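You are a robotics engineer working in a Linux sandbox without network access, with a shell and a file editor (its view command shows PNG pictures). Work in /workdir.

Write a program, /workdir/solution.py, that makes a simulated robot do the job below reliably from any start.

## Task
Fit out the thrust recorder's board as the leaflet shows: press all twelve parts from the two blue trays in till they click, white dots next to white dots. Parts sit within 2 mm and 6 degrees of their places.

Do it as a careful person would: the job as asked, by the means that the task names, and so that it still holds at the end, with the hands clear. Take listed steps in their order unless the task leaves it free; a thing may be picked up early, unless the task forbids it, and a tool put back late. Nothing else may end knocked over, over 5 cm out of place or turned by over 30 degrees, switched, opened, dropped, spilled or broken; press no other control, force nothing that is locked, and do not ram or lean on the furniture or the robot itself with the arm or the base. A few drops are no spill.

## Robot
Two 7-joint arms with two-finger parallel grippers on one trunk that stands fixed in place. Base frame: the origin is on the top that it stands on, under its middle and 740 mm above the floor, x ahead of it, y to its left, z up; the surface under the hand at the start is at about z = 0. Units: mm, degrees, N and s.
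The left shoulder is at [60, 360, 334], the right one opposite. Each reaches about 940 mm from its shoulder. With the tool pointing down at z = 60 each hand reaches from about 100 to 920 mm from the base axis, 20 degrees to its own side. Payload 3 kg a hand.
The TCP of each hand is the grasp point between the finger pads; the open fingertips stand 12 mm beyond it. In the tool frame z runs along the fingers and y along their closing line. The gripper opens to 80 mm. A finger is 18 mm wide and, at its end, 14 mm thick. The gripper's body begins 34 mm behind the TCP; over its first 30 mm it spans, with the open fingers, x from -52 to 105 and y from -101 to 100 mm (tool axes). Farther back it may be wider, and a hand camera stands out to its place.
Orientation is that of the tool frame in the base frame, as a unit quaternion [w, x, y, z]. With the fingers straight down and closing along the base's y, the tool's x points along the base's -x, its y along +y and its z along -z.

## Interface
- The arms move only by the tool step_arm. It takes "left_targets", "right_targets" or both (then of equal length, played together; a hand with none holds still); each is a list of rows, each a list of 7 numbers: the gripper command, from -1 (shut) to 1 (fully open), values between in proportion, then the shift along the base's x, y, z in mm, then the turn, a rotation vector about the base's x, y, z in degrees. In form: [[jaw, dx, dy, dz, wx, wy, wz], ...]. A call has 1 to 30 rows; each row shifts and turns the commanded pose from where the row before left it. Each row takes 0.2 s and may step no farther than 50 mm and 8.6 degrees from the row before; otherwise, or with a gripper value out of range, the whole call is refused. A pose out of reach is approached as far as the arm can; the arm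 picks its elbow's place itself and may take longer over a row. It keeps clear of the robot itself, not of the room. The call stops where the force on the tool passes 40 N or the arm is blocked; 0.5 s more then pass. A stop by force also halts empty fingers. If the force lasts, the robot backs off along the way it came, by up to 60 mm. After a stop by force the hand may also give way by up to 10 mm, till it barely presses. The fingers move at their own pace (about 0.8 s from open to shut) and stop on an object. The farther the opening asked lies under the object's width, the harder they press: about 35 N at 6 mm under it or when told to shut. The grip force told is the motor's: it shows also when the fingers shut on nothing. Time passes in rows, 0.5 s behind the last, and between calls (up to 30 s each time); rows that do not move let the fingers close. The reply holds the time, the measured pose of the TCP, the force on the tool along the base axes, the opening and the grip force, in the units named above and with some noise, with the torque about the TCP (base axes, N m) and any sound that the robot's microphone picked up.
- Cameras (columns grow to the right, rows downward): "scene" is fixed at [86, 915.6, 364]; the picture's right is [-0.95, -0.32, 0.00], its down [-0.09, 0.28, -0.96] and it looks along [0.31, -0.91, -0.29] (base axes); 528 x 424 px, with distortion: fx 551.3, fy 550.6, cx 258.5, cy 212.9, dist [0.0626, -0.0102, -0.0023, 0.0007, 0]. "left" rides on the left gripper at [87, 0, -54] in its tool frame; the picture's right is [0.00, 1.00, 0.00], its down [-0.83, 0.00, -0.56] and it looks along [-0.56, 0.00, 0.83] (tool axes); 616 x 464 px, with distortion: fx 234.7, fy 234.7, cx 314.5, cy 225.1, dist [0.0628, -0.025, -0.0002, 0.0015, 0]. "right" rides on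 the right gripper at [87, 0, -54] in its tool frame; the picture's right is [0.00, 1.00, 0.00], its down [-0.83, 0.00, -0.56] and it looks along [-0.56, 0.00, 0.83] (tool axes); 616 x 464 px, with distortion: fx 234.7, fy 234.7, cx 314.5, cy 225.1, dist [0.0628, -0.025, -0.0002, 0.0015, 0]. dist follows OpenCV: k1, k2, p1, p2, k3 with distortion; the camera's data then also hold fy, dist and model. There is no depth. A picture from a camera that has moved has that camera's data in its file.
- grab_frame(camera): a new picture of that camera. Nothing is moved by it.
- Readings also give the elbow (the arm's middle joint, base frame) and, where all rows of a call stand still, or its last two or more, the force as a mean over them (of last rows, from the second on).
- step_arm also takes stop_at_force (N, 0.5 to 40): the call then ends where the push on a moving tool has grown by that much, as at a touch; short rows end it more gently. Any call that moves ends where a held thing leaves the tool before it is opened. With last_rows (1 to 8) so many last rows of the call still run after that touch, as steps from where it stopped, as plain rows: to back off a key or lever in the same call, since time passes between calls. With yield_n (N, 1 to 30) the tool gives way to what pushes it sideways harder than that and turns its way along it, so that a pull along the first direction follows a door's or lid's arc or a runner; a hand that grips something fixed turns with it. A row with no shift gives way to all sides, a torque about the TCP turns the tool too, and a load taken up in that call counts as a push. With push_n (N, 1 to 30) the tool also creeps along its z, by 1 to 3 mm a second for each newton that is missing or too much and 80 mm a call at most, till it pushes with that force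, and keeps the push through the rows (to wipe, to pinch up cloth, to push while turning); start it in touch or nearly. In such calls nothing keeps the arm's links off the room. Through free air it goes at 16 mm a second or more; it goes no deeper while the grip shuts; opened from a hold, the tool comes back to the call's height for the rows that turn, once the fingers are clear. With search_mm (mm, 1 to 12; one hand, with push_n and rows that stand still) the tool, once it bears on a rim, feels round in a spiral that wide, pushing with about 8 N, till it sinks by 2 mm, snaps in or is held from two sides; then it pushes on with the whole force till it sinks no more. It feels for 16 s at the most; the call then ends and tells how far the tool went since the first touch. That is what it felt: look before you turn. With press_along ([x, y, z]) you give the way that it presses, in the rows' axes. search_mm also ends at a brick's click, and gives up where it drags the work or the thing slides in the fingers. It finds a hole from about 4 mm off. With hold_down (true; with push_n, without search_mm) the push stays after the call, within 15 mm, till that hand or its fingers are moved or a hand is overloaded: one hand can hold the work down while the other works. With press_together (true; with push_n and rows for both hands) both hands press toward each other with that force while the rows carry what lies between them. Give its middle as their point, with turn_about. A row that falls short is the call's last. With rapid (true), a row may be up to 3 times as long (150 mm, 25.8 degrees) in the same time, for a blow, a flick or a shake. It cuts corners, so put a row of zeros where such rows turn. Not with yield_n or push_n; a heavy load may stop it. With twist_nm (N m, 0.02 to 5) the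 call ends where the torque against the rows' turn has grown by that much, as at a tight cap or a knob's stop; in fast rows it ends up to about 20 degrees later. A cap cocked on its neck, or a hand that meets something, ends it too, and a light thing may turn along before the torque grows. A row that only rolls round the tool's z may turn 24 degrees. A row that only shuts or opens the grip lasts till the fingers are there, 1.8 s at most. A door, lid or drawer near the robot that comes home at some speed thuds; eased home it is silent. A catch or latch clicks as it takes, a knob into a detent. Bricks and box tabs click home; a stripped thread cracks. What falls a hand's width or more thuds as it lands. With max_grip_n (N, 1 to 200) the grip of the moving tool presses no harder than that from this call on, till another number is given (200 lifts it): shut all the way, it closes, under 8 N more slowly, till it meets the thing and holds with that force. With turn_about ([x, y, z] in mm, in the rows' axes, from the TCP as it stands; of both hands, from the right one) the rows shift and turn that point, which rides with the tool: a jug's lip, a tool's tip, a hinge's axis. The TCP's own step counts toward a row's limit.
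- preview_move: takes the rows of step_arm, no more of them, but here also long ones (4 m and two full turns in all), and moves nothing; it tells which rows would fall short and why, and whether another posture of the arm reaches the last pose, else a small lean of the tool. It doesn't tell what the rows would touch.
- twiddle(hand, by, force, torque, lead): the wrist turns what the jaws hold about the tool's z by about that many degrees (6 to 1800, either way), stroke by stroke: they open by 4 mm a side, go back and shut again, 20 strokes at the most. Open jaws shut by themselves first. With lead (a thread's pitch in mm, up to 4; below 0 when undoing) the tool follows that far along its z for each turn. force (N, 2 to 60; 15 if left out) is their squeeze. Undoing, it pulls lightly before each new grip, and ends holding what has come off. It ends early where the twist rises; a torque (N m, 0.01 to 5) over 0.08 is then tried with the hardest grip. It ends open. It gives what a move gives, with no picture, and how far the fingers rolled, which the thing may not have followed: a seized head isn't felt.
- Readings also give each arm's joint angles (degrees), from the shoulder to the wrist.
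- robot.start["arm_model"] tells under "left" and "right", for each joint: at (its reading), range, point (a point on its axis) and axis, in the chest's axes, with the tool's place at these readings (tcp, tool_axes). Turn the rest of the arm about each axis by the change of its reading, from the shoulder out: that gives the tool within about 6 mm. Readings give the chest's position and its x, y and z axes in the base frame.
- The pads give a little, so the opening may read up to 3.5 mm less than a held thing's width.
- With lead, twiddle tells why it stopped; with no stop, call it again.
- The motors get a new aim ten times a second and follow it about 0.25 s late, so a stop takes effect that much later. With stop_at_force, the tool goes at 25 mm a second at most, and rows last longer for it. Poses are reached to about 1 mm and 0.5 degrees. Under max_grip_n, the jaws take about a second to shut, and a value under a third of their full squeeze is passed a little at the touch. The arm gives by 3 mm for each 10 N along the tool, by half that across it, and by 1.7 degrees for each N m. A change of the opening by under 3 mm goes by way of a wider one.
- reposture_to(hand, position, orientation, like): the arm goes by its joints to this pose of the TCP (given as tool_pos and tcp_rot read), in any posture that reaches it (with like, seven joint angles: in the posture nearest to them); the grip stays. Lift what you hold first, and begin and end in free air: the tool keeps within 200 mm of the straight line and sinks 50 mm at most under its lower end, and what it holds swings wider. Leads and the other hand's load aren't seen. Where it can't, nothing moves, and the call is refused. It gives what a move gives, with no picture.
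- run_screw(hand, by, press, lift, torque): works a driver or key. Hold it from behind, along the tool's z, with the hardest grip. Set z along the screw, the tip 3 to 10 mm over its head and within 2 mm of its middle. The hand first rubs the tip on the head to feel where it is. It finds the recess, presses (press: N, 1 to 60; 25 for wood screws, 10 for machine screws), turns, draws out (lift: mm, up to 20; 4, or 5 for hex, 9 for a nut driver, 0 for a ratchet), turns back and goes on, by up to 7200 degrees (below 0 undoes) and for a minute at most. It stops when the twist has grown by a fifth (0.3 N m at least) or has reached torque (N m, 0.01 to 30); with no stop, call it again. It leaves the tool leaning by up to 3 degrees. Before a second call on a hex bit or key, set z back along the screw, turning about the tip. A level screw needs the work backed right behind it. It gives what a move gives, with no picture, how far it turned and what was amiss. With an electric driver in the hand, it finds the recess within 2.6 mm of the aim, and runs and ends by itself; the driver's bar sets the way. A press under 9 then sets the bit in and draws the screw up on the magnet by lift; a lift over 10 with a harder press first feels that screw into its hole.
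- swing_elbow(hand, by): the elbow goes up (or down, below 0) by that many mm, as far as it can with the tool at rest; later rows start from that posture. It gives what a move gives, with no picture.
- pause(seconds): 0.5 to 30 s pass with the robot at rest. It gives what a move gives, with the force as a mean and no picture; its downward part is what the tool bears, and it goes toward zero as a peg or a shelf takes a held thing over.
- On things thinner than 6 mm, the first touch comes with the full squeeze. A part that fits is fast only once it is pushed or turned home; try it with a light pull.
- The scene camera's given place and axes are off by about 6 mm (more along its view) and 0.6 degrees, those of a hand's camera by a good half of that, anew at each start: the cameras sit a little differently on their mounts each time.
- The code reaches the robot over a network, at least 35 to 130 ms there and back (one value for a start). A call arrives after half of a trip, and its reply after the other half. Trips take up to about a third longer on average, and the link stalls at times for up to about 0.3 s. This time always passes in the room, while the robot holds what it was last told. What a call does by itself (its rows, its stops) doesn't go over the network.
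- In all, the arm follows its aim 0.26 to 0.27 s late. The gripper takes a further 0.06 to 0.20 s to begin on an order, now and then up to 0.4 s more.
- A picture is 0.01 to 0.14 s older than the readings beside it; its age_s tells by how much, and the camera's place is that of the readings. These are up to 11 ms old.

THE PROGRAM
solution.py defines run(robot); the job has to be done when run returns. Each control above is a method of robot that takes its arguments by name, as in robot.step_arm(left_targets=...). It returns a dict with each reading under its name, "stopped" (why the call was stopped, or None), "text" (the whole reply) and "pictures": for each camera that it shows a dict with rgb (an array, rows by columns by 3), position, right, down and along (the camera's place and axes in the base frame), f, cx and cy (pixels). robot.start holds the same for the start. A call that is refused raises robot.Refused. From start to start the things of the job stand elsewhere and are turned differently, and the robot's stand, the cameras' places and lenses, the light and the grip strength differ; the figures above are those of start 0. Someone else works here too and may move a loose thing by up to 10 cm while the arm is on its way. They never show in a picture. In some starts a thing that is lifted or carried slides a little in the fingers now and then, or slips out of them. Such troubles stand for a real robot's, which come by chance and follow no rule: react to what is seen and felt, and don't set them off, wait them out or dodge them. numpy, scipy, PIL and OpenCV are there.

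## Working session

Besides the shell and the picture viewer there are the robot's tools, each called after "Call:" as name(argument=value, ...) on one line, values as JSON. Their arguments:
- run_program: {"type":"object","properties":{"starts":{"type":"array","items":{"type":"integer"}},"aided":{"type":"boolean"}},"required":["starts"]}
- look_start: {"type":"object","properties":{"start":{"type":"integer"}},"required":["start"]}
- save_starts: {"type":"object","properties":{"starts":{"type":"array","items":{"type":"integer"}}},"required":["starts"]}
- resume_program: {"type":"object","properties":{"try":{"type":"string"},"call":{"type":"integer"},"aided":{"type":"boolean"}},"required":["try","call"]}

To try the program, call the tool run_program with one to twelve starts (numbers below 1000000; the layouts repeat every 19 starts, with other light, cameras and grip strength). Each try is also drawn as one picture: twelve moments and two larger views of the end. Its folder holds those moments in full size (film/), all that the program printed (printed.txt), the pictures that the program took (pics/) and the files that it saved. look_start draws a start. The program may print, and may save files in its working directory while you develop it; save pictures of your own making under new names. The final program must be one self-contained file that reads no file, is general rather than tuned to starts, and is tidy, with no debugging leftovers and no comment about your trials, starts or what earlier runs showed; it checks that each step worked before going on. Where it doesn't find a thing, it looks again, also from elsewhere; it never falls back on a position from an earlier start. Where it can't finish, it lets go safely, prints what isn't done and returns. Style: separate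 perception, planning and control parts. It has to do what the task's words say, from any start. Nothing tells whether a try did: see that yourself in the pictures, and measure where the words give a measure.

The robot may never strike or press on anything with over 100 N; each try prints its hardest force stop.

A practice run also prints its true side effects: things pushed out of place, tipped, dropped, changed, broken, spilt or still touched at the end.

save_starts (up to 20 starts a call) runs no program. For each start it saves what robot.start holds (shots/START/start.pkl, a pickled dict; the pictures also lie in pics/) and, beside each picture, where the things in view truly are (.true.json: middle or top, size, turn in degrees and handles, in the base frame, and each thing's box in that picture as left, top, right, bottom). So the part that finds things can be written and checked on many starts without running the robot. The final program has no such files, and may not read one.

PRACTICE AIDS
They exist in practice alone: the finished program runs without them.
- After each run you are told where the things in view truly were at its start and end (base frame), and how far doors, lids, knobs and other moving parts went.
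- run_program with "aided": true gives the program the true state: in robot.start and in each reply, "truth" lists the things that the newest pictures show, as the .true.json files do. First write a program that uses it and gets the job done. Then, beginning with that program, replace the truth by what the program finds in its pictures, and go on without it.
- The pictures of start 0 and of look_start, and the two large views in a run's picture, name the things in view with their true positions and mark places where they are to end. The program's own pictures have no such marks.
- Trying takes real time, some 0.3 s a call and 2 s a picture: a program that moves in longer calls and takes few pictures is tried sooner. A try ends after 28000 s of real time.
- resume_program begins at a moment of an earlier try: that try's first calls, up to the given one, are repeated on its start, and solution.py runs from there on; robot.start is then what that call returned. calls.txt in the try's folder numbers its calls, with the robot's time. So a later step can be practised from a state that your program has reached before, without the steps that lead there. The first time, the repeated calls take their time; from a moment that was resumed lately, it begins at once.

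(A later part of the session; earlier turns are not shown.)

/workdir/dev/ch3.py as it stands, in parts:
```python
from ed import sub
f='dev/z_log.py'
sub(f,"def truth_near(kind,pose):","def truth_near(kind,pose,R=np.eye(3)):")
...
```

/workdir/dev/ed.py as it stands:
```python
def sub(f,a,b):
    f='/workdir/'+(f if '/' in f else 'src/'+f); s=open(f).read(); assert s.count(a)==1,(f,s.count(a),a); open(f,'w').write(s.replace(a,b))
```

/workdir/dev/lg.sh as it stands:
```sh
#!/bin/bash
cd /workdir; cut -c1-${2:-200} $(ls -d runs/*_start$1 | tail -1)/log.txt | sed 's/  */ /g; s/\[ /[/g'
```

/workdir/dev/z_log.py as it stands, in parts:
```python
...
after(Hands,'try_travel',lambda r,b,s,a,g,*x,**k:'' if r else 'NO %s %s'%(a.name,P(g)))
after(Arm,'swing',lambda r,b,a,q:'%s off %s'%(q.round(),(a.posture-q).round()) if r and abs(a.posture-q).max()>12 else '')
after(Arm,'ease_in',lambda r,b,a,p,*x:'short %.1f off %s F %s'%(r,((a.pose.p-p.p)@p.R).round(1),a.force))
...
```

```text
  File "solution.py", line 2780, in run
    try: _run(SPY)
         ~~~~^^^^^
  File "solution.py", line 2688, in run
    fitter.work()
    ~~~~~~~~~~~^^
  File "solution.py", line 2447, in work
    self.advance(self.waiting()[0])
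    ~~~~~~~~~~~~^^^^^^^^^^^^^^^^^^^
  File "solution.py", line 2734, in new
    try: r=old(*a,**k)
           ~~~^^^^^^^^
  File "solution.py", line 2474, in advance
    part = self.scout.find(socket.kind)
  File "solution.py", line 2734, in new
    try: r=old(*a,**k)
           ~~~^^^^^^^^
  File "solution.py", line 2320, in find
    self.examine_round(part)
    ~~~~~~~~~~~~~~~~~~^^^^^^
  File "solution.py", line 2329, in examine_round
    self.examine(other)
    ~~~~~~~~~~~~^^^^^^^
  File "solution.py", line 2336, in examine
    view = self.look_at(place, new_angle_on(place, finding, taken), hands)
  File "solution.py", line 2235, in look_at
    for view in self.view_from(hand, [pose]):
                ~~~~~~~~~~~~~~^^^^^^^^^^^^^^
  File "solution.py", line 2217, in view_from
    if self.hands.reaches(hand, pose) and self.hands.try_travel(self.hands.engage(hand), pose, room=4.):
                                          ~~~~~~~~~~~~~~~~~~~~~^^^^^^^^^^^^^^^^^^^^^^^^^^^^^^^^^^^^^^^^
  File "solution.py", line 2734, in new
    try: r=old(*a,**k)
           ~~~^^^^^^^^
  File "solution.py", line 2172, in try_travel
    if postures and all(arm.swing(posture) for posture in postures):
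                    ~~~^^^^^^^^^^^^^^^^^^^^^^^^^^^^^^^^^^^^^^^^^^^^
  File "solution.py", line 2172, in <genexpr>
    if postures and all(arm.swing(posture) for posture in postures):
                        ~~~~~~~~~^^^^^^^^^
  File "solution.py", line 2734, in new
    try: r=old(*a,**k)
           ~~~^^^^^^^^
  File "solution.py", line 2033, in swing
    return may_split and abs(posture - self.posture).max() > 60 and all(self.swing(half, False) for half in halves)
                                                                    ~~~^^^^^^^^^^^^^^^^^^^^^^^^^^^^^^^^^^^^^^^^^^^^
  File "solution.py", line 2033, in <genexpr>
    return may_split and abs(posture - self.posture).max() > 60 and all(self.swing(half, False) for half in halves)
                                                                        ~~~~~~~~~~^^^^^^^^^^^^^
  File "solution.py", line 2738, in new
    s=tell(r,b,*a,**k) if tell else None; t=time.process_time()-t
      ~~~~^^^^^^^^^^^^
TypeError: <lambda>() takes 4 positional arguments but 5 were given

start 82: the program crashed; ended at 672 s after 500 calls; force stops 0; side effects: none; picture: runs/020_start82/film.png
truly, at the start (base frame, mm): recorder carrier board middle [258.0, 40.0, 18.0], turned -92.0 degrees; blue processor module middle [342.0, 212.0, 10.0], turned 28.0 degrees; green amplifier module middle [422.0, 415.0, 5.0], turned 135.0 degrees; green amplifier module middle [465.0, -221.0, 5.0], turned 131.0 degrees; red current module middle [264.0, -127.0, 10.0], turned -14.0 degrees; purple clock module middle [384.0, 134.0, 6.0], turned 87.0 degrees; teal display module middle [322.0, 295.0, 10.0], turned 153.0 degrees; orange relay middle [389.0, -79.0, 10.0], turned 137.0 degrees; black buzzer middle [412.0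, 332.0, 8.0], turned 88.0 degrees; yellow fuse middle [231.0, -296.0, 6.0], turned 124.0 degrees; green terminal plug middle [321.0, -176.0, 10.0], turned 11.0 degrees; green terminal plug middle [231.0, 351.0, 10.0], turned 153.0 degrees; silver menu knob middle [339.0, -312.0, 12.0], turned 57.0 degrees; thrust recorder leaflet middle [515.0, 40.0, 133.0], turned -90.0 degrees; blue parts tray middle [265.0, -215.0, 7.0], turned -90.0 degrees; yellow duster middle [241.0, -544.0, 17.0]
truly, at the end (base frame, mm): recorder carrier board middle [258.0, 40.0, 18.0], turned -92.0 degrees; blue processor module middle [342.0, 212.0, 10.0], turned 28.0 degrees; green amplifier module middle [303.0, 60.0, 25.0], turned -92.0 degrees; green amplifier module middle [305.0, 107.0, 25.0], turned -92.0 degrees; red current module middle [264.0, -127.0, 10.0], turned -14.0 degrees; purple clock module middle [384.0, 134.0, 6.0], turned 87.0 degrees; teal display module middle [322.0, 295.0, 10.0], turned 153.0 degrees; orange relay middle [389.0, -79.0, 10.0], turned 137.0 degrees; black buzzer middle [412.0, 332.0, 8.0], turned 88.0 degrees; green terminal plug middle [322.0, -177.0, 10.0], turned 11.0 degrees; green terminal plug middle [231.0, 351.0, 10.0], turned 153.0 degrees; silver menu knob middle [339.0, -312.0, 12.0], turned 57.0 degrees; yellow duster middle [241.0, -544.0, 17.0]; blue parts tray middle [265.0, -215.0, 7.0], turned -90.0 degrees
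>", line 88, in _run_code
  File "solution.py", line 2780, in run
    try: _run(SPY)
         ~~~~^^^^^
  File "solution.py", line 2688, in run
    fitter.work()
    ~~~~~~~~~~~^^
  File "solution.py", line 2447, in work
    self.advance(self.waiting()[0])
    ~~~~~~~~~~~~^^^^^^^^^^^^^^^^^^^
  File "solution.py", line 2734, in new
    try: r=old(*a,**k)
           ~~~^^^^^^^^
  File "solution.py", line 2474, in advance
    part = self.scout.find(socket.kind)
  File "solution.py", line 2734, in new
    try: r=old(*a,**k)
           ~~~^^^^^^^^
  File "solution.py", line 2318, in find
    self.examine(part)
    ~~~~~~~~~~~~^^^^^^
  File "solution.py", line 2336, in examine
    view = self.look_at(place, new_angle_on(place, finding, taken), hands)
  File "solution.py", line 2235, in look_at
    for view in self.view_from(hand, [pose]):
                ~~~~~~~~~~~~~~^^^^^^^^^^^^^^
  File "solution.py", line 2217, in view_from
    if self.hands.reaches(hand, pose) and self.hands.try_travel(self.hands.engage(hand), pose, room=4.):
                                          ~~~~~~~~~~~~~~~~~~~~~^^^^^^^^^^^^^^^^^^^^^^^^^^^^^^^^^^^^^^^^
  File "solution.py", line 2734, in new
    try: r=old(*a,**k)
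           ~~~^^^^^^^^
  File "solution.py", line 2172, in try_travel
    if postures and all(arm.swing(posture) for posture in postures):
                    ~~~^^^^^^^^^^^^^^^^^^^^^^^^^^^^^^^^^^^^^^^^^^^^
  File "solution.py", line 2172, in <genexpr>
    if postures and all(arm.swing(posture) for posture in postures):
                        ~~~~~~~~~^^^^^^^^^
  File "solution.py", line 2734, in new
    try: r=old(*a,**k)
           ~~~^^^^^^^^
  File "solution.py", line 2033, in swing
    return may_split and abs(posture - self.posture).max() > 60 and all(self.swing(half, False) for half in halves)
                                                                    ~~~^^^^^^^^^^^^^^^^^^^^^^^^^^^^^^^^^^^^^^^^^^^^
  File "solution.py", line 2033, in <genexpr>
    return may_split and abs(posture - self.posture).max() > 60 and all(self.swing(half, False) for half in halves)
                                                                        ~~~~~~~~~~^^^^^^^^^^^^^
  File "solution.py", line 2738, in new
    s=tell(r,b,*a,**k) if tell else None; t=time.process_time()-t
      ~~~~^^^^^^^^^^^^
TypeError: <lambda>() takes 4 positional arguments but 5 were given

start 85: the program ran to its end; ended at 1880 s after 1384 calls; force stops 0; side effects: none; picture: runs/020_start85/film.png
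truly, at the start (base frame, mm): recorder carrier board middle [324.0, 49.0, 18.0], turned -92.0 degrees; blue processor module middle [389.0, 264.0, 10.0], turned 24.0 degrees; green amplifier module middle [210.0, 145.0, 5.0], turned 47.0 degrees; green amplifier module middle [238.0, -195.0, 9.0], turned -129.0 degrees; red current module middle [167.0, -28.0, 6.0], turned 2.0 degrees; purple clock module middle [156.0, 301.0, 6.0], turned 87.0 degrees; teal display module middle [140.0, 188.0, 6.0], turned 164.0 degrees; orange relay middle [455.0, -254.0, 10.0], turned 107.0 degrees; black buzzer middle [253.0, 336.0, 12.0], turned -71.0 degrees; green terminal plug middle [337.0, -344.0, 6.0], turned 88.0 degrees; green terminal plug middle [312.0, 351.0, 10.0], turned 139.0 degrees; silver menu knob middle [312.0, -172.0, 12.0], turned -167.0 degrees; thrust recorder leaflet middle [558.0, 70.0, 133.0], turned -92.0 degrees; blue parts tray middle [315.0, -215.0, 7.0], turned -90.0 degrees; blue module tray middle [315.0, 295.0, 7.0], turned -90.0 degrees; yellow duster middle [291.0, -544.0, 17.0]
truly, at the end (base frame, mm): recorder carrier board middle [324.0, 49.0, 18.0], turned -92.0 degrees; blue processor module middle [394.0, 262.0, 10.0], turned 25.0 degrees; green amplifier module middle [369.0, 69.0, 25.0], turned -93.0 degrees; green amplifier module middle [371.0, 114.0, 25.0], turned -92.0 degrees; red current module middle [367.0, 23.0, 26.0], turned -93.0 degrees; purple clock module middle [153.0, 302.0, 6.0], turned 87.0 degrees; teal display module middle [140.0, 188.0, 6.0], turned 164.0 degrees; orange relay middle [455.0, -254.0, 10.0], turned 107.0 degrees; black buzzer middle [257.0, 331.0, 12.0], turned -70.0 degrees; yellow fuse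 middle [365.0, -23.0, 28.0], turned -92.0 degrees; green terminal plug middle [337.0, -344.0, 6.0], turned 88.0 degrees; green terminal plug middle [316.0, 347.0, 10.0], turned 140.0 degrees; silver menu knob middle [312.0, -172.0, 12.0], turned -168.0 degrees
CLOCK: there is no way to take the clock module
CLOCK: there is no way to take the clock module
CLOCK: there is no way to take the clock module
CLOCK: there is no way to take the clock module
CLOCK: there is no way to take the clock module
CLOCK: there is no way to take the clock module
CLOCK: there is no way to take the clock module
CLOCK: there is no way to take the clock module
giving up on CLOCK
not done: CLOCK, CPU, RELAY, BUZZER, DISPLAY, MOTOR, POWER, MENU

start 86: the program ran to its end; ended at 3714 s after 2520 calls; force stops 0; side effects: log plug is still touched; picture: runs/020_start86/film.png
truly, at the start (base frame, mm): recorder carrier board middle [392.0, -9.0, 18.0], turned -87.0 degrees; blue processor module middle [210.0, 83.0, 6.0], turned 123.0 degrees; green amplifier module middle [256.0, 26.0, 5.0], turned -88.0 degrees; green amplifier module middle [387.0, -354.0, 9.0], turned 147.0 degrees; red current module middle [358.0, -215.0, 10.0], turned 84.0 degrees; purple clock module middle [395.0, 249.0, 10.0], turned -103.0 degrees; teal display module middle [516.0, 289.0, 6.0], turned -28.0 degrees; orange relay middle [289.0, -264.0, 14.0], turned -21.0 degrees; black buzzer middle [293.0, 339.0, 12.0], turned 67.0 degrees; yellow fuse middle [216.0, -194.0, 9.0], turned 10.0 degrees; green terminal plug middle [233.0, -230.0, 6.0], turned -146.0 degrees; green terminal plug middle [275.0, 239.0, 10.0], turned 96.0 degrees; silver menu knob middle [325.0, -172.0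, 12.0], turned -168.0 degrees; thrust recorder leaflet middle [615.0, 25.0, 133.0], turned -92.0 degrees; blue parts tray middle [365.0, -265.0, 7.0], turned -90.0 degrees; blue module tray middle [365.0, 245.0, 7.0], turned -90.0 degrees
truly, at the end (base frame, mm): recorder carrier board middle [392.0, -9.0, 18.0], turned -87.0 degrees; blue processor module middle [388.0, 56.0, 26.0], turned -87.0 degrees; green amplifier module middle [434.0, 15.0, 25.0], turned -87.0 degrees; green amplifier module middle [432.0, 61.0, 25.0], turned -87.0 degrees; red current module middle [437.0, -31.0, 26.0], turned -87.0 degrees; purple clock module middle [391.0, 4.0, 26.0], turned -87.0 degrees; teal display module middle [345.0, 48.0, 26.0], turned -87.0 degrees; orange relay middle [393.0, -40.0, 30.0], turned -87.0 degrees; black buzzer middle [347.0, -6.0, 27.0], turned -78.0 degrees; yellow fuse middle [440.0, -77.0, 28.0], turned 94.0 degrees; green terminal plug middle [349.0, 342.0, 654.0], turned 0.0 degrees; green terminal plug middle [396.0, -83.0, 30.0], turned -87.0 degrees; silver menu knob middle [325.0, -172.0, 12.0], turned -168.0 degrees
POWER: no terminal plug is to be seen
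POWER: no terminal plug is to be seen
POWER: no terminal plug is to be seen
POWER: no terminal plug is to be seen
POWER: no terminal plug is to be seen
POWER: no terminal plug is to be seen
POWER: no terminal plug is to be seen
POWER: no terminal plug is to be seen
POWER: no terminal plug is to be seen
giving up on POWER
not done: POWER, MENU

start 87: the program crashed; ended at 782 s after 584 calls; force stops 0; side effects: log buzzer is still touched; picture: runs/020_start87/film.png
truly, at the start (base frame, mm): recorder carrier board middle [313.0, 88.0, 18.0], turned -92.0 degrees; blue processor module middle [325.0, 411.0, 10.0], turned -158.0 degrees; green amplifier module middle [243.0, 422.0, 9.0], turned 65.0 degrees; green amplifier module middle [59.0, -192.0, 5.0], turned 70.0 degrees; red current module middle [387.0, -150.0, 10.0], turned 100.0 degrees; purple clock module middle [424.0, 27.0, 6.0], turned 169.0 degrees; teal display module middle [158.0, 220.0, 6.0], turned 66.0 degrees; orange relay middle [161.0, -2.0, 10.0], turned -154.0 degrees; black buzzer middle [332.0, 512.0, 8.0], turned 154.0 degrees; yellow fuse middle [308.0, -83.0, 6.0], turned 160.0 degrees; green terminal plug middle [462.0, -172.0, 6.0], turned -114.0 degrees; green terminal plug middle [287.0, 350.0, 10.0], turned -63.0 degrees; silver menu knob middle [368.0, -108.0, 12.0], turned 82.0 degrees; thrust recorder leaflet middle [562.0, 87.0, 133.0], turned -89.0 degrees; blue parts tray middle [315.0, -165.0, 7.0], turned -90.0 degrees; blue module tray middle [315.0, 345.0, 7.0], turned -90.0 degrees
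truly, at the end (base frame, mm): recorder carrier board middle [313.0, 88.0, 18.0], turned -92.0 degrees; blue processor module middle [315.0, 154.0, 26.0], turned -92.0 degrees; green amplifier module middle [358.0, 108.0, 25.0], turned -91.0 degrees; green amplifier module middle [359.0, 154.0, 25.0], turned -91.0 degrees; red current module middle [356.0, 63.0, 26.0], turned -92.0 degrees; purple clock module middle [313.0, 102.0, 26.0], turned -91.0 degrees; teal display module middle [158.0, 220.0, 6.0], turned 66.0 degrees; orange relay middle [312.0, 57.0, 30.0], turned -92.0 degrees; black buzzer middle [407.0, 209.0, 86.0], turned 71.0 degrees; yellow fuse middle [355.0, 16.0, 28.0], turned 89.0 degrees; green terminal plug middle [462.0, -172.0, 6.0], turned -114.0 degrees; green terminal plug middle [287.0, 350.0, 10.0], turned -63.0 degrees; silver menu knob middle [368.0, -108.0, 12.0], turned 82.0 degrees; blue module tray middle [315.0, 345.0, 7.0], turned -90.0 degrees; thrust recorder leaflet middle [562.0, 87.0, 133.0], turned -89.0 degrees; blue parts tray middle [315.0, -165.0, 7.0], turned -90.0 degrees
robot_link.py", line 74, in <module>
  File "solution.py", line 2780, in run
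    try: _run(SPY)
         ~~~~^^^^^
  File "solution.py", line 2688, in run
    fitter.work()
    ~~~~~~~~~~~^^
  File "solution.py", line 2447, in work
    self.advance(self.waiting()[0])
    ~~~~~~~~~~~~^^^^^^^^^^^^^^^^^^^
  File "solution.py", line 2734, in new
    try: r=old(*a,**k)
           ~~~^^^^^^^^
  File "solution.py", line 2484, in advance
    if main(part, socket) or self.try_moving(part) or self.try_dragging(part):
       ~~~~^^^^^^^^^^^^^^
  File "solution.py", line 2507, in try_directly
    self.seat(self.pick(hand, part, hold), socket)
    ~~~~~~~~~^^^^^^^^^^^^^^^^^^^^^^^^^^^^^^^^^^^^^
  File "solution.py", line 2734, in new
    try: r=old(*a,**k)
           ~~~^^^^^^^^
  File "solution.py", line 2616, in seat
    seat = self.line_up(arm, socket, is_sideways)
  File "solution.py", line 2601, in line_up
    seat = self.hover(arm, socket)
  File "solution.py", line 2594, in hover
    if self.hands.try_travel(arm, goal.at_height(self.HOVER_Z) @ load.grip.inv(), goal @ load.grip.inv()):
       ~~~~~~~~~~~~~~~~~~~~~^^^^^^^^^^^^^^^^^^^^^^^^^^^^^^^^^^^^^^^^^^^^^^^^^^^^^^^^^^^^^^^^^^^^^^^^^^^^^
  File "solution.py", line 2734, in new
    try: r=old(*a,**k)
           ~~~^^^^^^^^
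  File "solution.py", line 2172, in try_travel
    if postures and all(arm.swing(posture) for posture in postures):
                    ~~~^^^^^^^^^^^^^^^^^^^^^^^^^^^^^^^^^^^^^^^^^^^^
  File "solution.py", line 2172, in <genexpr>
    if postures and all(arm.swing(posture) for posture in postures):
                        ~~~~~~~~~^^^^^^^^^
  File "solution.py", line 2734, in new
    try: r=old(*a,**k)
           ~~~^^^^^^^^
  File "solution.py", line 2033, in swing
    return may_split and abs(posture - self.posture).max() > 60 and all(self.swing(half, False) for half in halves)
                                                                    ~~~^^^^^^^^^^^^^^^^^^^^^^^^^^^^^^^^^^^^^^^^^^^^
  File "solution.py", line 2033, in <genexpr>
    return may_split and abs(posture - self.posture).max() > 60 and all(self.swing(half, False) for half in halves)
                                                                        ~~~~~~~~~~^^^^^^^^^^^^^
  File "solution.py", line 2738, in new
    s=tell(r,b,*a,**k) if tell else None; t=time.process_time()-t
      ~~~~^^^^^^^^^^^^
TypeError: <lambda>() takes 4 positional arguments but 5 were given

start 88: the program crashed; ended at 656 s after 469 calls; force stops 0; side effects: log cpu is still touched; picture: runs/020_start88/film.png
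truly, at the start (base frame, mm): recorder carrier board middle [379.0, -60.0, 18.0], turned -87.0 degrees; blue processor module middle [340.0, 277.0, 10.0], turned 41.0 degrees; green amplifier module middle [254.0, -50.0, 5.0], turned 2.0 degrees; green amplifier module middle [390.0, -381.0, 9.0], turned -17.0 degrees; red current module middle [571.0, -309.0, 6.0], turned 3.0 degrees; purple clock module middle [165.0, 105.0, 6.0], turned -167.0 degrees; teal display module middle [156.0, 231.0, 6.0], turned -88.0 degrees; orange relay middle [408.0, -224.0, 14.0], turned -169.0 degrees; black buzzer middle [487.0, 4.0, 8.0], turned -170.0 degrees; yellow fuse middle [243.0, -396.0, 9.0], turned -174.0 degrees; green terminal plug middle [404.0, -293.0, 10.0], turned 31.0 degrees; green terminal plug middle [282.0, 216.0, 10.0], turned -32.0 degrees; silver menu knob middle [137.0, -212.0, 8.0], turned -4.0 degrees; thrust recorder leaflet middle [615.0, -60.0, 133.0], turned -90.0 degrees; blue parts tray middle [365.0, -315.0, 7.0], turned -90.0 degrees; yellow duster middle [341.0, -644.0, 17.0]
truly, at the end (base frame, mm): recorder carrier board middle [379.0, -60.0, 18.0], turned -87.0 degrees; blue processor module middle [267.0, 150.0, 64.0], turned 44.0 degrees; green amplifier module middle [422.0, -36.0, 25.0], turned -87.0 degrees; green amplifier module middle [420.0, 10.0, 25.0], turned -87.0 degrees; red current module middle [425.0, -82.0, 26.0], turned -88.0 degrees; purple clock module middle [379.0, -47.0, 26.0], turned -87.0 degrees; teal display module middle [156.0, 231.0, 6.0], turned -88.0 degrees; orange relay middle [408.0, -224.0, 14.0], turned -169.0 degrees; black buzzer middle [487.0, 4.0, 8.0], turned -170.0 degrees; yellow fuse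 middle [427.0, -128.0, 28.0], turned -88.0 degrees; green terminal plug middle [404.0, -293.0, 10.0], turned 31.0 degrees; green terminal plug middle [282.0, 216.0, 10.0], turned -32.0 degrees; silver menu knob middle [137.0, -212.0, 8.0], turned -4.0 degrees; blue module tray middle [365.0, 195.0, 7.0], turned -90.0 degrees; teal junior t-shirt middle [366.0, 500.0, 38.0]; white laundry tub middle [360.0, 510.0, 35.0], turned 0.0 degrees
on.py")["run"](Robot())
  File "solution.py", line 2780, in run
    try: _run(SPY)
         ~~~~^^^^^
  File "solution.py", line 2688, in run
    fitter.work()
    ~~~~~~~~~~~^^
  File "solution.py", line 2447, in work
    self.advance(self.waiting()[0])
    ~~~~~~~~~~~~^^^^^^^^^^^^^^^^^^^
  File "solution.py", line 2734, in new
    try: r=old(*a,**k)
           ~~~^^^^^^^^
  File "solution.py", line 2484, in advance
    if main(part, socket) or self.try_moving(part) or self.try_dragging(part):
                             ~~~~~~~~~~~~~~~^^^^^^
  File "solution.py", line 2532, in try_moving
    self.put_down(self.pick(hand, part, hold))
    ~~~~~~~~~~~~~^^^^^^^^^^^^^^^^^^^^^^^^^^^^^
  File "solution.py", line 2734, in new
    try: r=old(*a,**k)
           ~~~^^^^^^^^
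  File "solution.py", line 2654, in put_down
    if not any(self.hands.try_travel(arm, *way_down(goal)) for goal in itertools.chain(goals, load.origins)):
           ~~~^^^^^^^^^^^^^^^^^^^^^^^^^^^^^^^^^^^^^^^^^^^^^^^^^^^^^^^^^^^^^^^^^^^^^^^^^^^^^^^^^^^^^^^^^^^^^^
  File "solution.py", line 2654, in <genexpr>
    if not any(self.hands.try_travel(arm, *way_down(goal)) for goal in itertools.chain(goals, load.origins)):
               ~~~~~~~~~~~~~~~~~~~~~^^^^^^^^^^^^^^^^^^^^^^
  File "solution.py", line 2734, in new
    try: r=old(*a,**k)
           ~~~^^^^^^^^
  File "solution.py", line 2172, in try_travel
    if postures and all(arm.swing(posture) for posture in postures):
                    ~~~^^^^^^^^^^^^^^^^^^^^^^^^^^^^^^^^^^^^^^^^^^^^
  File "solution.py", line 2172, in <genexpr>
    if postures and all(arm.swing(posture) for posture in postures):
                        ~~~~~~~~~^^^^^^^^^
  File "solution.py", line 2734, in new
    try: r=old(*a,**k)
           ~~~^^^^^^^^
  File "solution.py", line 2033, in swing
    return may_split and abs(posture - self.posture).max() > 60 and all(self.swing(half, False) for half in halves)
                                                                    ~~~^^^^^^^^^^^^^^^^^^^^^^^^^^^^^^^^^^^^^^^^^^^^
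  File "solution.py", line 2033, in <genexpr>
    return may_split and abs(posture - self.posture).max() > 60 and all(self.swing(half, False) for half in halves)
                                                                        ~~~~~~~~~~^^^^^^^^^^^^^
  File "solution.py", line 2738, in new
    s=tell(r,b,*a,**k) if tell else None; t=time.process_time()-t
      ~~~~^^^^^^^^^^^^
TypeError: <lambda>() takes 4 positional arguments but 5 were given

start 89: the program crashed; ended at 532 s after 388 calls; force stops 0; side effects: none; picture: runs/020_start89/film.png
truly, at the start (base frame, mm): recorder carrier board middle [326.0, -45.0, 18.0], turned -89.0 degrees; blue processor module middle [338.0, 108.0, 10.0], turned -147.0 degrees; green amplifier module middle [189.0, -50.0, 5.0], turned -96.0 degrees; green amplifier module middle [328.0, -192.0, 5.0], turned 1.0 degrees; red current module middle [387.0, -283.0, 10.0], turned 39.0 degrees; purple clock module middle [237.0, 351.0, 6.0], turned -58.0 degrees; teal display module middle [279.0, 112.0, 10.0], turned 90.0 degrees; orange relay middle [297.0, -324.0, 14.0], turned 8.0 degrees; black buzzer middle [236.0, 112.0, 12.0], turned 99.0 degrees; yellow fuse middle [447.0, -176.0, 9.0], turned 0.0 degrees; green terminal plug middle [207.0, -374.0, 6.0], turned -178.0 degrees; green terminal plug middle [263.0, 220.0, 10.0], turned 67.0 degrees; silver menu knob middle [392.0, -399.0, 12.0], turned 103.0 degrees; thrust recorder leaflet middle [565.0, -60.0, 133.0], turned -90.0 degrees; blue parts tray middle [326.0, -319.0, 7.0], turned -88.0 degrees; blue module tray middle [315.0, 195.0, 7.0], turned -90.0 degrees
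truly, at the end (base frame, mm): recorder carrier board middle [326.0, -45.0, 18.0], turned -89.0 degrees; blue processor module middle [338.0, 108.0, 10.0], turned -147.0 degrees; green amplifier module middle [369.0, -22.0, 25.0], turned -89.0 degrees; green amplifier module middle [369.0, 24.0, 26.0], turned -89.0 degrees; red current module middle [370.0, -69.0, 26.0], turned -89.0 degrees; purple clock module middle [237.0, 351.0, 6.0], turned -58.0 degrees; teal display module middle [279.0, 112.0, 10.0], turned 90.0 degrees; orange relay middle [297.0, -324.0, 14.0], turned 8.0 degrees; black buzzer middle [236.0, 112.0, 12.0], turned 99.0 degrees; yellow fuse middle [371.0, -114.0, 28.0], turned 91.0 degrees; green terminal plug middle [207.0, -374.0, 6.0], turned -178.0 degrees; green terminal plug middle [263.0, 220.0, 10.0], turned 67.0 degrees; silver menu knob middle [392.0, -399.0, 12.0], turned 103.0 degrees; teal junior t-shirt middle [316.0, 499.0, 38.0]; white laundry tub middle [310.0, 510.0, 35.0], turned 0.0 degrees; blue module tray middle [315.0, 195.0, 7.0], turned -90.0 degrees
py", line 53, in _answer
Refused: it found no way there; nothing moved

During handling of the above exception, another exception occurred:

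Traceback (most recent call last):
  File "solution.py", line 2780, in run
    try: _run(SPY)
         ~~~~^^^^^
  File "solution.py", line 2688, in run
    fitter.work()
    ~~~~~~~~~~~^^
  File "solution.py", line 2447, in work
    self.advance(self.waiting()[0])
    ~~~~~~~~~~~~^^^^^^^^^^^^^^^^^^^
  File "solution.py", line 2734, in new
    try: r=old(*a,**k)
           ~~~^^^^^^^^
  File "solution.py", line 2484, in advance
    if main(part, socket) or self.try_moving(part) or self.try_dragging(part):
                             ~~~~~~~~~~~~~~~^^^^^^
  File "solution.py", line 2531, in try_moving
    and self.get_above(hand, tool, hold.opening)):
        ~~~~~~~~~~~~~~^^^^^^^^^^^^^^^^^^^^^^^^^^
  File "solution.py", line 2501, in get_above
    return self.hands.try_travel(arm, *way_down(tool))
           ~~~~~~~~~~~~~~~~~~~~~^^^^^^^^^^^^^^^^^^^^^^
  File "solution.py", line 2734, in new
    try: r=old(*a,**k)
           ~~~^^^^^^^^
  File "solution.py", line 2172, in try_travel
    if postures and all(arm.swing(posture) for posture in postures):
                    ~~~^^^^^^^^^^^^^^^^^^^^^^^^^^^^^^^^^^^^^^^^^^^^
  File "solution.py", line 2172, in <genexpr>
    if postures and all(arm.swing(posture) for posture in postures):
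                        ~~~~~~~~~^^^^^^^^^
  File "solution.py", line 2734, in new
    try: r=old(*a,**k)
           ~~~^^^^^^^^
  File "solution.py", line 2033, in swing
    return may_split and abs(posture - self.posture).max() > 60 and all(self.swing(half, False) for half in halves)
                                                                    ~~~^^^^^^^^^^^^^^^^^^^^^^^^^^^^^^^^^^^^^^^^^^^^
  File "solution.py", line 2033, in <genexpr>
    return may_split and abs(posture - self.posture).max() > 60 and all(self.swing(half, False) for half in halves)
                                                                        ~~~~~~~~~~^^^^^^^^^^^^^
  File "solution.py", line 2738, in new
    s=tell(r,b,*a,**k) if tell else None; t=time.process_time()-t
      ~~~~^^^^^^^^^^^^
TypeError: <lambda>() takes 4 positional arguments but 5 were given

start 90: the program ran to its end; ended at 1904 s after 1256 calls; force stops 0; side effects: none; picture: runs/020_start90/film.png
truly, at the start (base frame, mm): recorder carrier board middle [365.0, 90.0, 18.0], turned -90.0 degrees; blue processor module middle [207.0, 152.0, 6.0], turned -99.0 degrees; green amplifier module middle [373.0, 344.0, 9.0], turned 22.0 degrees; green amplifier module middle [504.0, -206.0, 5.0], turned 8.0 degrees; red current module middle [368.0, -128.0, 10.0], turned -92.0 degrees; purple clock module middle [201.0, 102.0, 6.0], turned -2.0 degrees; teal display module middle [429.0, 369.0, 10.0], turned 6.0 degrees; orange relay middle [179.0, 2.0, 10.0], turned -33.0 degrees; black buzzer middle [198.0, 374.0, 8.0], turned 177.0 degrees; yellow fuse middle [472.0, 53.0, 9.0], turned -3.0 degrees; green terminal plug middle [471.0, 129.0, 6.0], turned -28.0 degrees; green terminal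 plug middle [471.0, 177.0, 6.0], turned 65.0 degrees; silver menu knob middle [221.0, -15.0, 8.0], turned -135.0 degrees; thrust recorder leaflet middle [606.0, 78.0, 133.0], turned -90.0 degrees; blue parts tray middle [365.0, -165.0, 7.0], turned -90.0 degrees; blue module tray middle [365.0, 345.0, 7.0], turned -90.0 degrees
truly, at the end (base frame, mm): recorder carrier board middle [365.0, 90.0, 18.0], turned -90.0 degrees; blue processor module middle [207.0, 152.0, 6.0], turned -99.0 degrees; green amplifier module middle [409.0, 158.0, 25.0], turned -90.0 degrees; green amplifier module middle [504.0, -206.0, 5.0], turned 8.0 degrees; red current module middle [368.0, -128.0, 10.0], turned -92.0 degrees; purple clock module middle [201.0, 102.0, 6.0], turned -2.0 degrees; teal display module middle [429.0, 369.0, 10.0], turned 6.0 degrees; orange relay middle [179.0, 2.0, 10.0], turned -33.0 degrees; black buzzer middle [198.0, 374.0, 8.0], turned 177.0 degrees; yellow fuse middle [472.0, 53.0, 9.0], turned -3.0 degrees; green terminal plug middle [471.0, 129.0, 6.0], turned -28.0 degrees; green terminal plug middle [471.0, 177.0, 6.0], turned 65.0 degrees; silver menu knob middle [221.0, -15.0, 8.0], turned -135.0 degrees
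TORQUE: there is no way to take the amplifier
TORQUE: there is no way to take the amplifier
TORQUE: there is no way to take the amplifier
TORQUE: there is no way to take the amplifier
TORQUE: there is no way to take the amplifier
TORQUE: there is no way to take the amplifier
TORQUE: there is no way to take the amplifier
TORQUE: there is no way to take the amplifier
TORQUE: there is no way to take the amplifier
TORQUE: there is no way to take the amplifier
giving up on TORQUE
not done: TORQUE, FUSE, CURRENT, CLOCK, CPU, RELAY, BUZZER, DISPLAY, MOTOR, POWER, MENU

start 91: the program crashed; ended at 787 s after 577 calls; force stops 1, the hardest at 40 N; side effects: none; picture: runs/020_start91/film.png
truly, at the start (base frame, mm): recorder carrier board middle [362.0, 103.0, 18.0], turned -6.0 degrees; blue processor module middle [300.0, 439.0, 10.0], turned 50.0 degrees; green amplifier module middle [520.0, 413.0, 5.0], turned -9.0 degrees; green amplifier module middle [388.0, -133.0, 9.0], turned 176.0 degrees; red current module middle [381.0, -51.0, 10.0], turned -76.0 degrees; purple clock module middle [310.0, 242.0, 6.0], turned -75.0 degrees; teal display module middle [464.0, 233.0, 6.0], turned 21.0 degrees; orange relay middle [501.0, -144.0, 10.0], turned 97.0 degrees; black buzzer middle [248.0, 483.0, 8.0], turned 41.0 degrees; yellow fuse middle [278.0, -60.0, 6.0], turned -57.0 degrees; green terminal plug middle [351.0, -193.0, 10.0], turned 37.0 degrees; green terminal plug middle [222.0, 245.0, 6.0], turned 141.0 degrees; silver menu knob middle [315.0, -262.0, 8.0], turned 140.0 degrees; thrust recorder leaflet middle [615.0, 140.0, 133.0], turned -90.0 degrees; blue parts tray middle [365.0, -115.0, 7.0], turned -90.0 degrees;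 blue module tray middle [365.0, 395.0, 7.0], turned -90.0 degrees
truly, at the end (base frame, mm): recorder carrier board middle [362.0, 103.0, 18.0], turned -6.0 degrees; blue processor module middle [296.0, 109.0, 26.0], turned -6.0 degrees; green amplifier module middle [345.0, 149.0, 25.0], turned -6.0 degrees; green amplifier module middle [299.0, 154.0, 25.0], turned -6.0 degrees; red current module middle [390.0, 144.0, 26.0], turned -6.0 degrees; purple clock module middle [348.0, 104.0, 27.0], turned -6.0 degrees; teal display module middle [464.0, 233.0, 6.0], turned 21.0 degrees; orange relay middle [392.0, 100.0, 30.0], turned -5.0 degrees; black buzzer middle [248.0, 483.0, 8.0], turned 41.0 degrees; yellow fuse middle [436.0, 140.0, 28.0], turned 174.0 degrees; green terminal plug middle [351.0, -193.0, 10.0], turned 37.0 degrees; green terminal plug middle [222.0, 245.0, 6.0], turned 141.0 degrees; silver menu knob middle [315.0, -262.0, 8.0], turned 140.0 degrees; blue module tray middle [365.0, 395.0, 7.0], turned -90.0 degrees; teal junior t-shirt middle [366.0, 699.0, 38.0]; white laundry tub middle [360.0, 710.0, 35.0], turned 0.0 degrees
>", line 88, in _run_code
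  File "solution.py", line 2780, in run
    try: _run(SPY)
         ~~~~^^^^^
  File "solution.py", line 2688, in run
    fitter.work()
    ~~~~~~~~~~~^^
  File "solution.py", line 2447, in work
    self.advance(self.waiting()[0])
    ~~~~~~~~~~~~^^^^^^^^^^^^^^^^^^^
  File "solution.py", line 2734, in new
    try: r=old(*a,**k)
           ~~~^^^^^^^^
  File "solution.py", line 2474, in advance
    part = self.scout.find(socket.kind)
  File "solution.py", line 2734, in new
    try: r=old(*a,**k)
           ~~~^^^^^^^^
  File "solution.py", line 2318, in find
    self.examine(part)
    ~~~~~~~~~~~~^^^^^^
  File "solution.py", line 2336, in examine
    view = self.look_at(place, new_angle_on(place, finding, taken), hands)
  File "solution.py", line 2235, in look_at
    for view in self.view_from(hand, [pose]):
                ~~~~~~~~~~~~~~^^^^^^^^^^^^^^
  File "solution.py", line 2217, in view_from
    if self.hands.reaches(hand, pose) and self.hands.try_travel(self.hands.engage(hand), pose, room=4.):
                                          ~~~~~~~~~~~~~~~~~~~~~^^^^^^^^^^^^^^^^^^^^^^^^^^^^^^^^^^^^^^^^
  File "solution.py", line 2734, in new
    try: r=old(*a,**k)
           ~~~^^^^^^^^
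  File "solution.py", line 2172, in try_travel
    if postures and all(arm.swing(posture) for posture in postures):
                    ~~~^^^^^^^^^^^^^^^^^^^^^^^^^^^^^^^^^^^^^^^^^^^^
  File "solution.py", line 2172, in <genexpr>
    if postures and all(arm.swing(posture) for posture in postures):
                        ~~~~~~~~~^^^^^^^^^
  File "solution.py", line 2734, in new
    try: r=old(*a,**k)
           ~~~^^^^^^^^
  File "solution.py", line 2033, in swing
    return may_split and abs(posture - self.posture).max() > 60 and all(self.swing(half, False) for half in halves)
                                                                    ~~~^^^^^^^^^^^^^^^^^^^^^^^^^^^^^^^^^^^^^^^^^^^^
  File "solution.py", line 2033, in <genexpr>
    return may_split and abs(posture - self.posture).max() > 60 and all(self.swing(half, False) for half in halves)
                                                                        ~~~~~~~~~~^^^^^^^^^^^^^
  File "solution.py", line 2738, in new
    s=tell(r,b,*a,**k) if tell else None; t=time.process_time()-t
      ~~~~^^^^^^^^^^^^
TypeError: <lambda>() takes 4 positional arguments but 5 were given

start 92: the program ran to its end; ended at 1508 s after 1176 calls; force stops 0; side effects: none; picture: runs/020_start92/film.png
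truly, at the start (base frame, mm): recorder carrier board middle [306.0, 101.0, 18.0], turned -87.0 degrees; blue processor module middle [254.0, 330.0, 10.0], turned -45.0 degrees; green amplifier module middle [143.0, 195.0, 5.0], turned -95.0 degrees; green amplifier module middle [219.0, -250.0, 9.0], turned -139.0 degrees; red current module middle [223.0, -84.0, 10.0], turned -3.0 degrees; purple clock module middle [392.0, 433.0, 10.0], turned -46.0 degrees; teal display module middle [258.0, 263.0, 10.0], turned 156.0 degrees; orange relay middle [271.0, -46.0, 10.0], turned 6.0 degrees; black buzzer middle [413.0, 177.0, 8.0], turned 115.0 degrees; yellow fuse middle [185.0, 33.0, 9.0], turned -97.0 degrees; green terminal plug middle [406.0, 33.0, 6.0], turned 124.0 degrees; green terminal plug middle [357.0, 289.0, 10.0], turned -61.0 degrees; silver menu knob middle [375.0, -143.0, 12.0], turned 23.0 degrees; thrust recorder leaflet middle [567.0, 77.0, 133.0], turned -89.0 degrees; blue parts tray middle [310.0, -167.0, 7.0], turned -92.0 degrees; blue module tray middle [315.0, 345.0, 7.0], turned -90.0 degrees
truly, at the end (base frame, mm): recorder carrier board middle [306.0, 101.0, 18.0], turned -87.0 degrees; blue processor module middle [254.0, 330.0, 10.0], turned -45.0 degrees; green amplifier module middle [349.0, 126.0, 25.0], turned -87.0 degrees; green amplifier module middle [346.0, 171.0, 25.0], turned -87.0 degrees; red current module middle [351.0, 79.0, 26.0], turned -87.0 degrees; purple clock module middle [188.0, 21.0, 11.0], turned 48.0 degrees; teal display module middle [258.0, 263.0, 10.0], turned 156.0 degrees; orange relay middle [271.0, -46.0, 10.0], turned 6.0 degrees; black buzzer middle [460.0, 64.0, 8.0], turned -152.0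 degrees; yellow fuse middle [354.0, 34.0, 28.0], turned -86.0 degrees; green terminal plug middle [406.0, 33.0, 6.0], turned 124.0 degrees; green terminal plug middle [357.0, 289.0, 10.0], turned -61.0 degrees; silver menu knob middle [375.0, -143.0, 12.0], turned 23.0 degrees
CLOCK: the clock module slipped out of the right hand
CLOCK: the clock module is no longer where it was
CLOCK: the clock module is no longer where it was
CLOCK: the clock module is no longer where it was
CLOCK: no clock module is to be seen
CLOCK: no clock module is to be seen
CLOCK: no clock module is to be seen
giving up on CLOCK
not done: CLOCK, CPU, RELAY, BUZZER, DISPLAY, MOTOR, POWER, MENU
```

```bash
cd /workdir/dev; python3 - <<'E'
from ed import sub
sub('dev/z_log.py',"lambda r,b,a,q:'%s off","lambda r,b,a,q,*x:'%s off")
sub('dev/z_log.py',"        s=tell(r,b,*a,**k) if tell else None; t=time.process_time()-t","        try: s=tell(r,b,*a,**k) if tell else None\n        except Exception as e: s='LOGFAIL %r'%e\n        t=time.process_time()-t")
E
./lg.sh 90 170 | head -70
```

```text
 8 make_safe done 
 19 search_board 0.26 [365. 86. 0.] -91 
 19 search_board 0.38 [362. 90. 0.] -90 
 49 stop row 8 (right hand): TOUCH
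 51 feel_table_height 0.40 
 51 calibrate 6 views [88.51 -1.07 -53.12] [-27.42 -27.16 87.31] board [365.01 89.93 0.15] -90.0 misfit 1.20 (14s)
 89 stop row 7 (left hand): TOUCH
 91 feel_table_height 0.40 
 91 calibrate 6 views [89.33 1.82 -59.91] [-27.26 -26.61 87.08] board [365.06 89.85 0.26] -90.2 misfit 1.12 (15s)
 106 swing [2. -2. 2. 133. 2. 84. 3.] off [16. 0. -15. -0. -0. 0. 1.] 
 110 swing [-15. 1. -1. 129. -9. 83. -12.] off [22. 0. -22. -0. 0. 0. -0.] 
 128 follow_board True 0.35 [0.1 -0.4 0.1 0.1] 
 128 note_all leaflet [512. 81. 0.] trays [[365.0, 344.0]]
 rela[178, 1] ampl[373, 343] ampl[502, -207] fuse[474, 52] proc[208, 148] ampl[474, 175] ampl[469, 126] knob[222, -17] disp[428, 369] knob[198, 375] rela[151, -438]?
 128 ===== THRUST t=163 cpu=57
 135 recognise 1v amplifier [373.3 343.8 9.4] y22 up[0. -0. 1.] low4.0 s5.6 m0.16 TRUE d[0.3 -0.2 0.4] dyaw -0 tilt 0 
 138 recognise 2v amplifier [373.3 343.8 9.6] y22 up[0. -0. 1.] low4.3 s5.2 m0.16 TRUE d[0.3 -0.2 0.6] dyaw -0 tilt 0 (5s)
 138 recognise 2v display [429.1 368.5 10.5] y6 up[-0. 0. 1.] low4.8 s5.5 m0.12 TRUE d[0.1 -0.5 0.5] dyaw -0 tilt 0 
 141 pick left [373.3 343.8 22. ] y22 t0 in part [0. 0. 17.7] open 28 cost 0.0
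 142 refit 3v [-0.1 0.1 0. -0. ] s5.1 TRUE d[0.2 -0.1 0.6] dyaw -0 tilt 0 
 145 ease_in short 0.2 off [-0.1 -0.3 -0.2] F [0.5 -0.2 0.2] 
 147 grip w 18.9/20.0 F [0.7 -0.6 -0.4] 
 154 fit_grip [-0. -0.1 -0.5 0.1 0. 0.3] marks [470, -11] TRUE d[0.1 -0.1 -0.6] dyaw -0 tilt 0 
 154 follow_board True 0.52 [-0.4 0.8 -0. -0. ] 
 163 heard: snap
 165 press True h0.7 [409. 158. 37.1] y-90 t0 7.1/1 6.2/1 5.4/3 4.7/6 4.4/5 3.5/6 2.5/9 1.2/7 0.7/10 0.7/3 side [-0.1 0.1] F [2. -3.] 
 168 refit 1v [-0. -0.4 0. 0.2] s3.6 TRUE d[-0.1 -0.3 0.1] dyaw 0 tilt 0 
 168 ===== TORQUE t=234 cpu=72
 177 recognise 1v amplifier [503.3 -206.6 10.3] y8 up[0. -0. 1.] low4.9 s3.3 m0.14 TRUE d[-0.7 -0.6 5.3] dyaw -0 tilt 0 
 184 recognise 2v amplifier [503.5 -206.7 6.3] y8 up[0. -0. 1.] low0.9 s1.3 m0.22 TRUE d[-0.5 -0.7 1.3] dyaw -0 tilt 0 (5s)
 189 !!! SETBACK in advance there is no way to take the amplifier
 189 make_safe done 
 222 follow_board True 0.38 [0.5 -1. -0. -0.1] 
 222 note_all leaflet [512. 82. 0.] trays [[366.0, 345.0]]
 rela[178, 1] fuse[474, 52] ampl[469, 127] ampl[474, 175] proc[208, 148] rela[229, -383]? rela[506, -518]? rela[472, -497]? knob[198, 375] knob[222, -17] cloc[200, 1
 222 ===== TORQUE t=312 cpu=114
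 223 swing [28. 2. -10. 138. -19. 60. -36.] off [-18. 0. 19. -0. -1. 0. 0.] 
 227 recognise 1v terminal plug [470.5 129.4 6. ] y-29 up[-0. 1. -0.] low0.2 s3.6 m0.16 TRUE d[-0.5 0.4 0. ] dyaw -1 tilt 90 
 233 recognise 2v terminal plug [470.6 129.3 6.1] y-29 up[-0. 1. -0.] low0.3 s1.8 m0.07 TRUE d[-0.4 0.3 0.1] dyaw -1 tilt 90 
 233 recognise 2v terminal plug [470.9 177.1 6. ] y65 up[0. 1. 0.] low0.2 s1.7 m0.06 TRUE d[-0.1 0.1 0. ] dyaw -0 tilt 90 
 233 recognise 2v None amplifier [486. 118. 10.] 
 239 recognise 1v None amplifier [486. 118. 10.] 
 242 recognise 1v None amplifier [486. 118. 10.] 
 245 swing [30. 1. -2. 129. 15. 81. 21.] off [-15. -0. 15. -0. -0. -0. 0.] 
 277 follow_board True 0.35 [-0.2 0.1 0. 0. ] 
 277 note_all leaflet [512. 76. 0.] trays [[365.0, 344.0]]
 rela[178, 1] ampl[502, -206] fuse[474, 54] proc[208, 148] rela[354, -639]? rela[151, -438]? knob[198, 375] cloc[202, 102] rela[364, -417]? knob[222, -15]? disp[430,
 281 recognise 1v amplifier [503.3 -206.3 5.4] y8 up[-0. -0. 1.] low0.1 s2.8 m0.27 TRUE d[-0.7 -0.3 0.4] dyaw -0 tilt 0 
 288 recognise 2v amplifier [503.4 -206.3 5.5] y8 up[0. -0. 1.] low0.2 s1.5 m0.24 TRUE d[-0.6 -0.3 0.5] dyaw -0 tilt 0 (4s)
 288 recognise 2v None amplifier [490. -221. 10.] (4s)
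 295 recognise 1v None amplifier [490. -221. 10.] 
 300 recognise 1v None amplifier [490. -221. 10.] 
 305 !!! SETBACK in advance there is no way to take the amplifier
 305 make_safe done 
 337 swing [-15. 1. -1. 129. -9. 83. -12.] off [21. -0. -22. 0. 0. -0. 0.] 
 340 follow_board True 0.40 [0. -0.2 -0. -0.2] 
 340 note_all leaflet [512. 81. 0.] trays [[365.0, 344.0]]
 rela[178, 1] fuse[474, 52] proc[208, 150] disp[428, 369] ampl[472, 175] ampl[469, 126] knob[198, 375] knob[220, -15] rela[506, -512]? rela[150, -437]? cloc[200, 103
 340 ===== TORQUE t=493 cpu=187
 341 swing [36. 2. -18. 138. -19. 59. -35.] off [-13. 0. 13. -0. -1. 0. 1.] 
 345 recognise 1v terminal plug [470.6 176.6 5.8] y65 up[-0. 1. -0.] low-0.0 s3.5 m0.12 TRUE d[-0.4 -0.4 -0.2] dyaw -0 tilt 90 
 351 recognise 2v terminal plug [470.8 176.7 6.2] y65 up[-0. 1. -0.] low0.4 s1.8 m0.08 TRUE d[-0.2 -0.3 0.2] dyaw 0 tilt 90 
 351 recognise 2v terminal plug [470.6 129.1 6.2] y-28 up[0. 1. 0.] low0.4 s2.7 m0.14 TRUE d[-0.4 0.1 0.2] dyaw 0 tilt 90 
 351 recognise 2v None amplifier [488. 184. 10.] 
 357 recognise 1v None amplifier [488. 184. 10.] 
 360 recognise 1v None amplifier [488. 184. 10.] 
 395 follow_board True 0.37 [0.2 0. 0.1 0.2] 
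 395 note_all leaflet [512. 81. 0.] trays [[365.0, 345.0]]
 rela[178, 1] ampl[502, -206] fuse[474, 52] disp[428, 369] proc[208, 148] rela[150, -438]? rela[158, -398]? rela[234, -411]? knob[198, 375] knob[222, -15] cloc[202, 
 399 recognise 1v amplifier [503.4 -206.8 5.4] y8 up[0. -0. 1.] low-0.0 s3.8 m0.18 TRUE d[-0.6 -0.8 0.4] dyaw -0 tilt 0 
```

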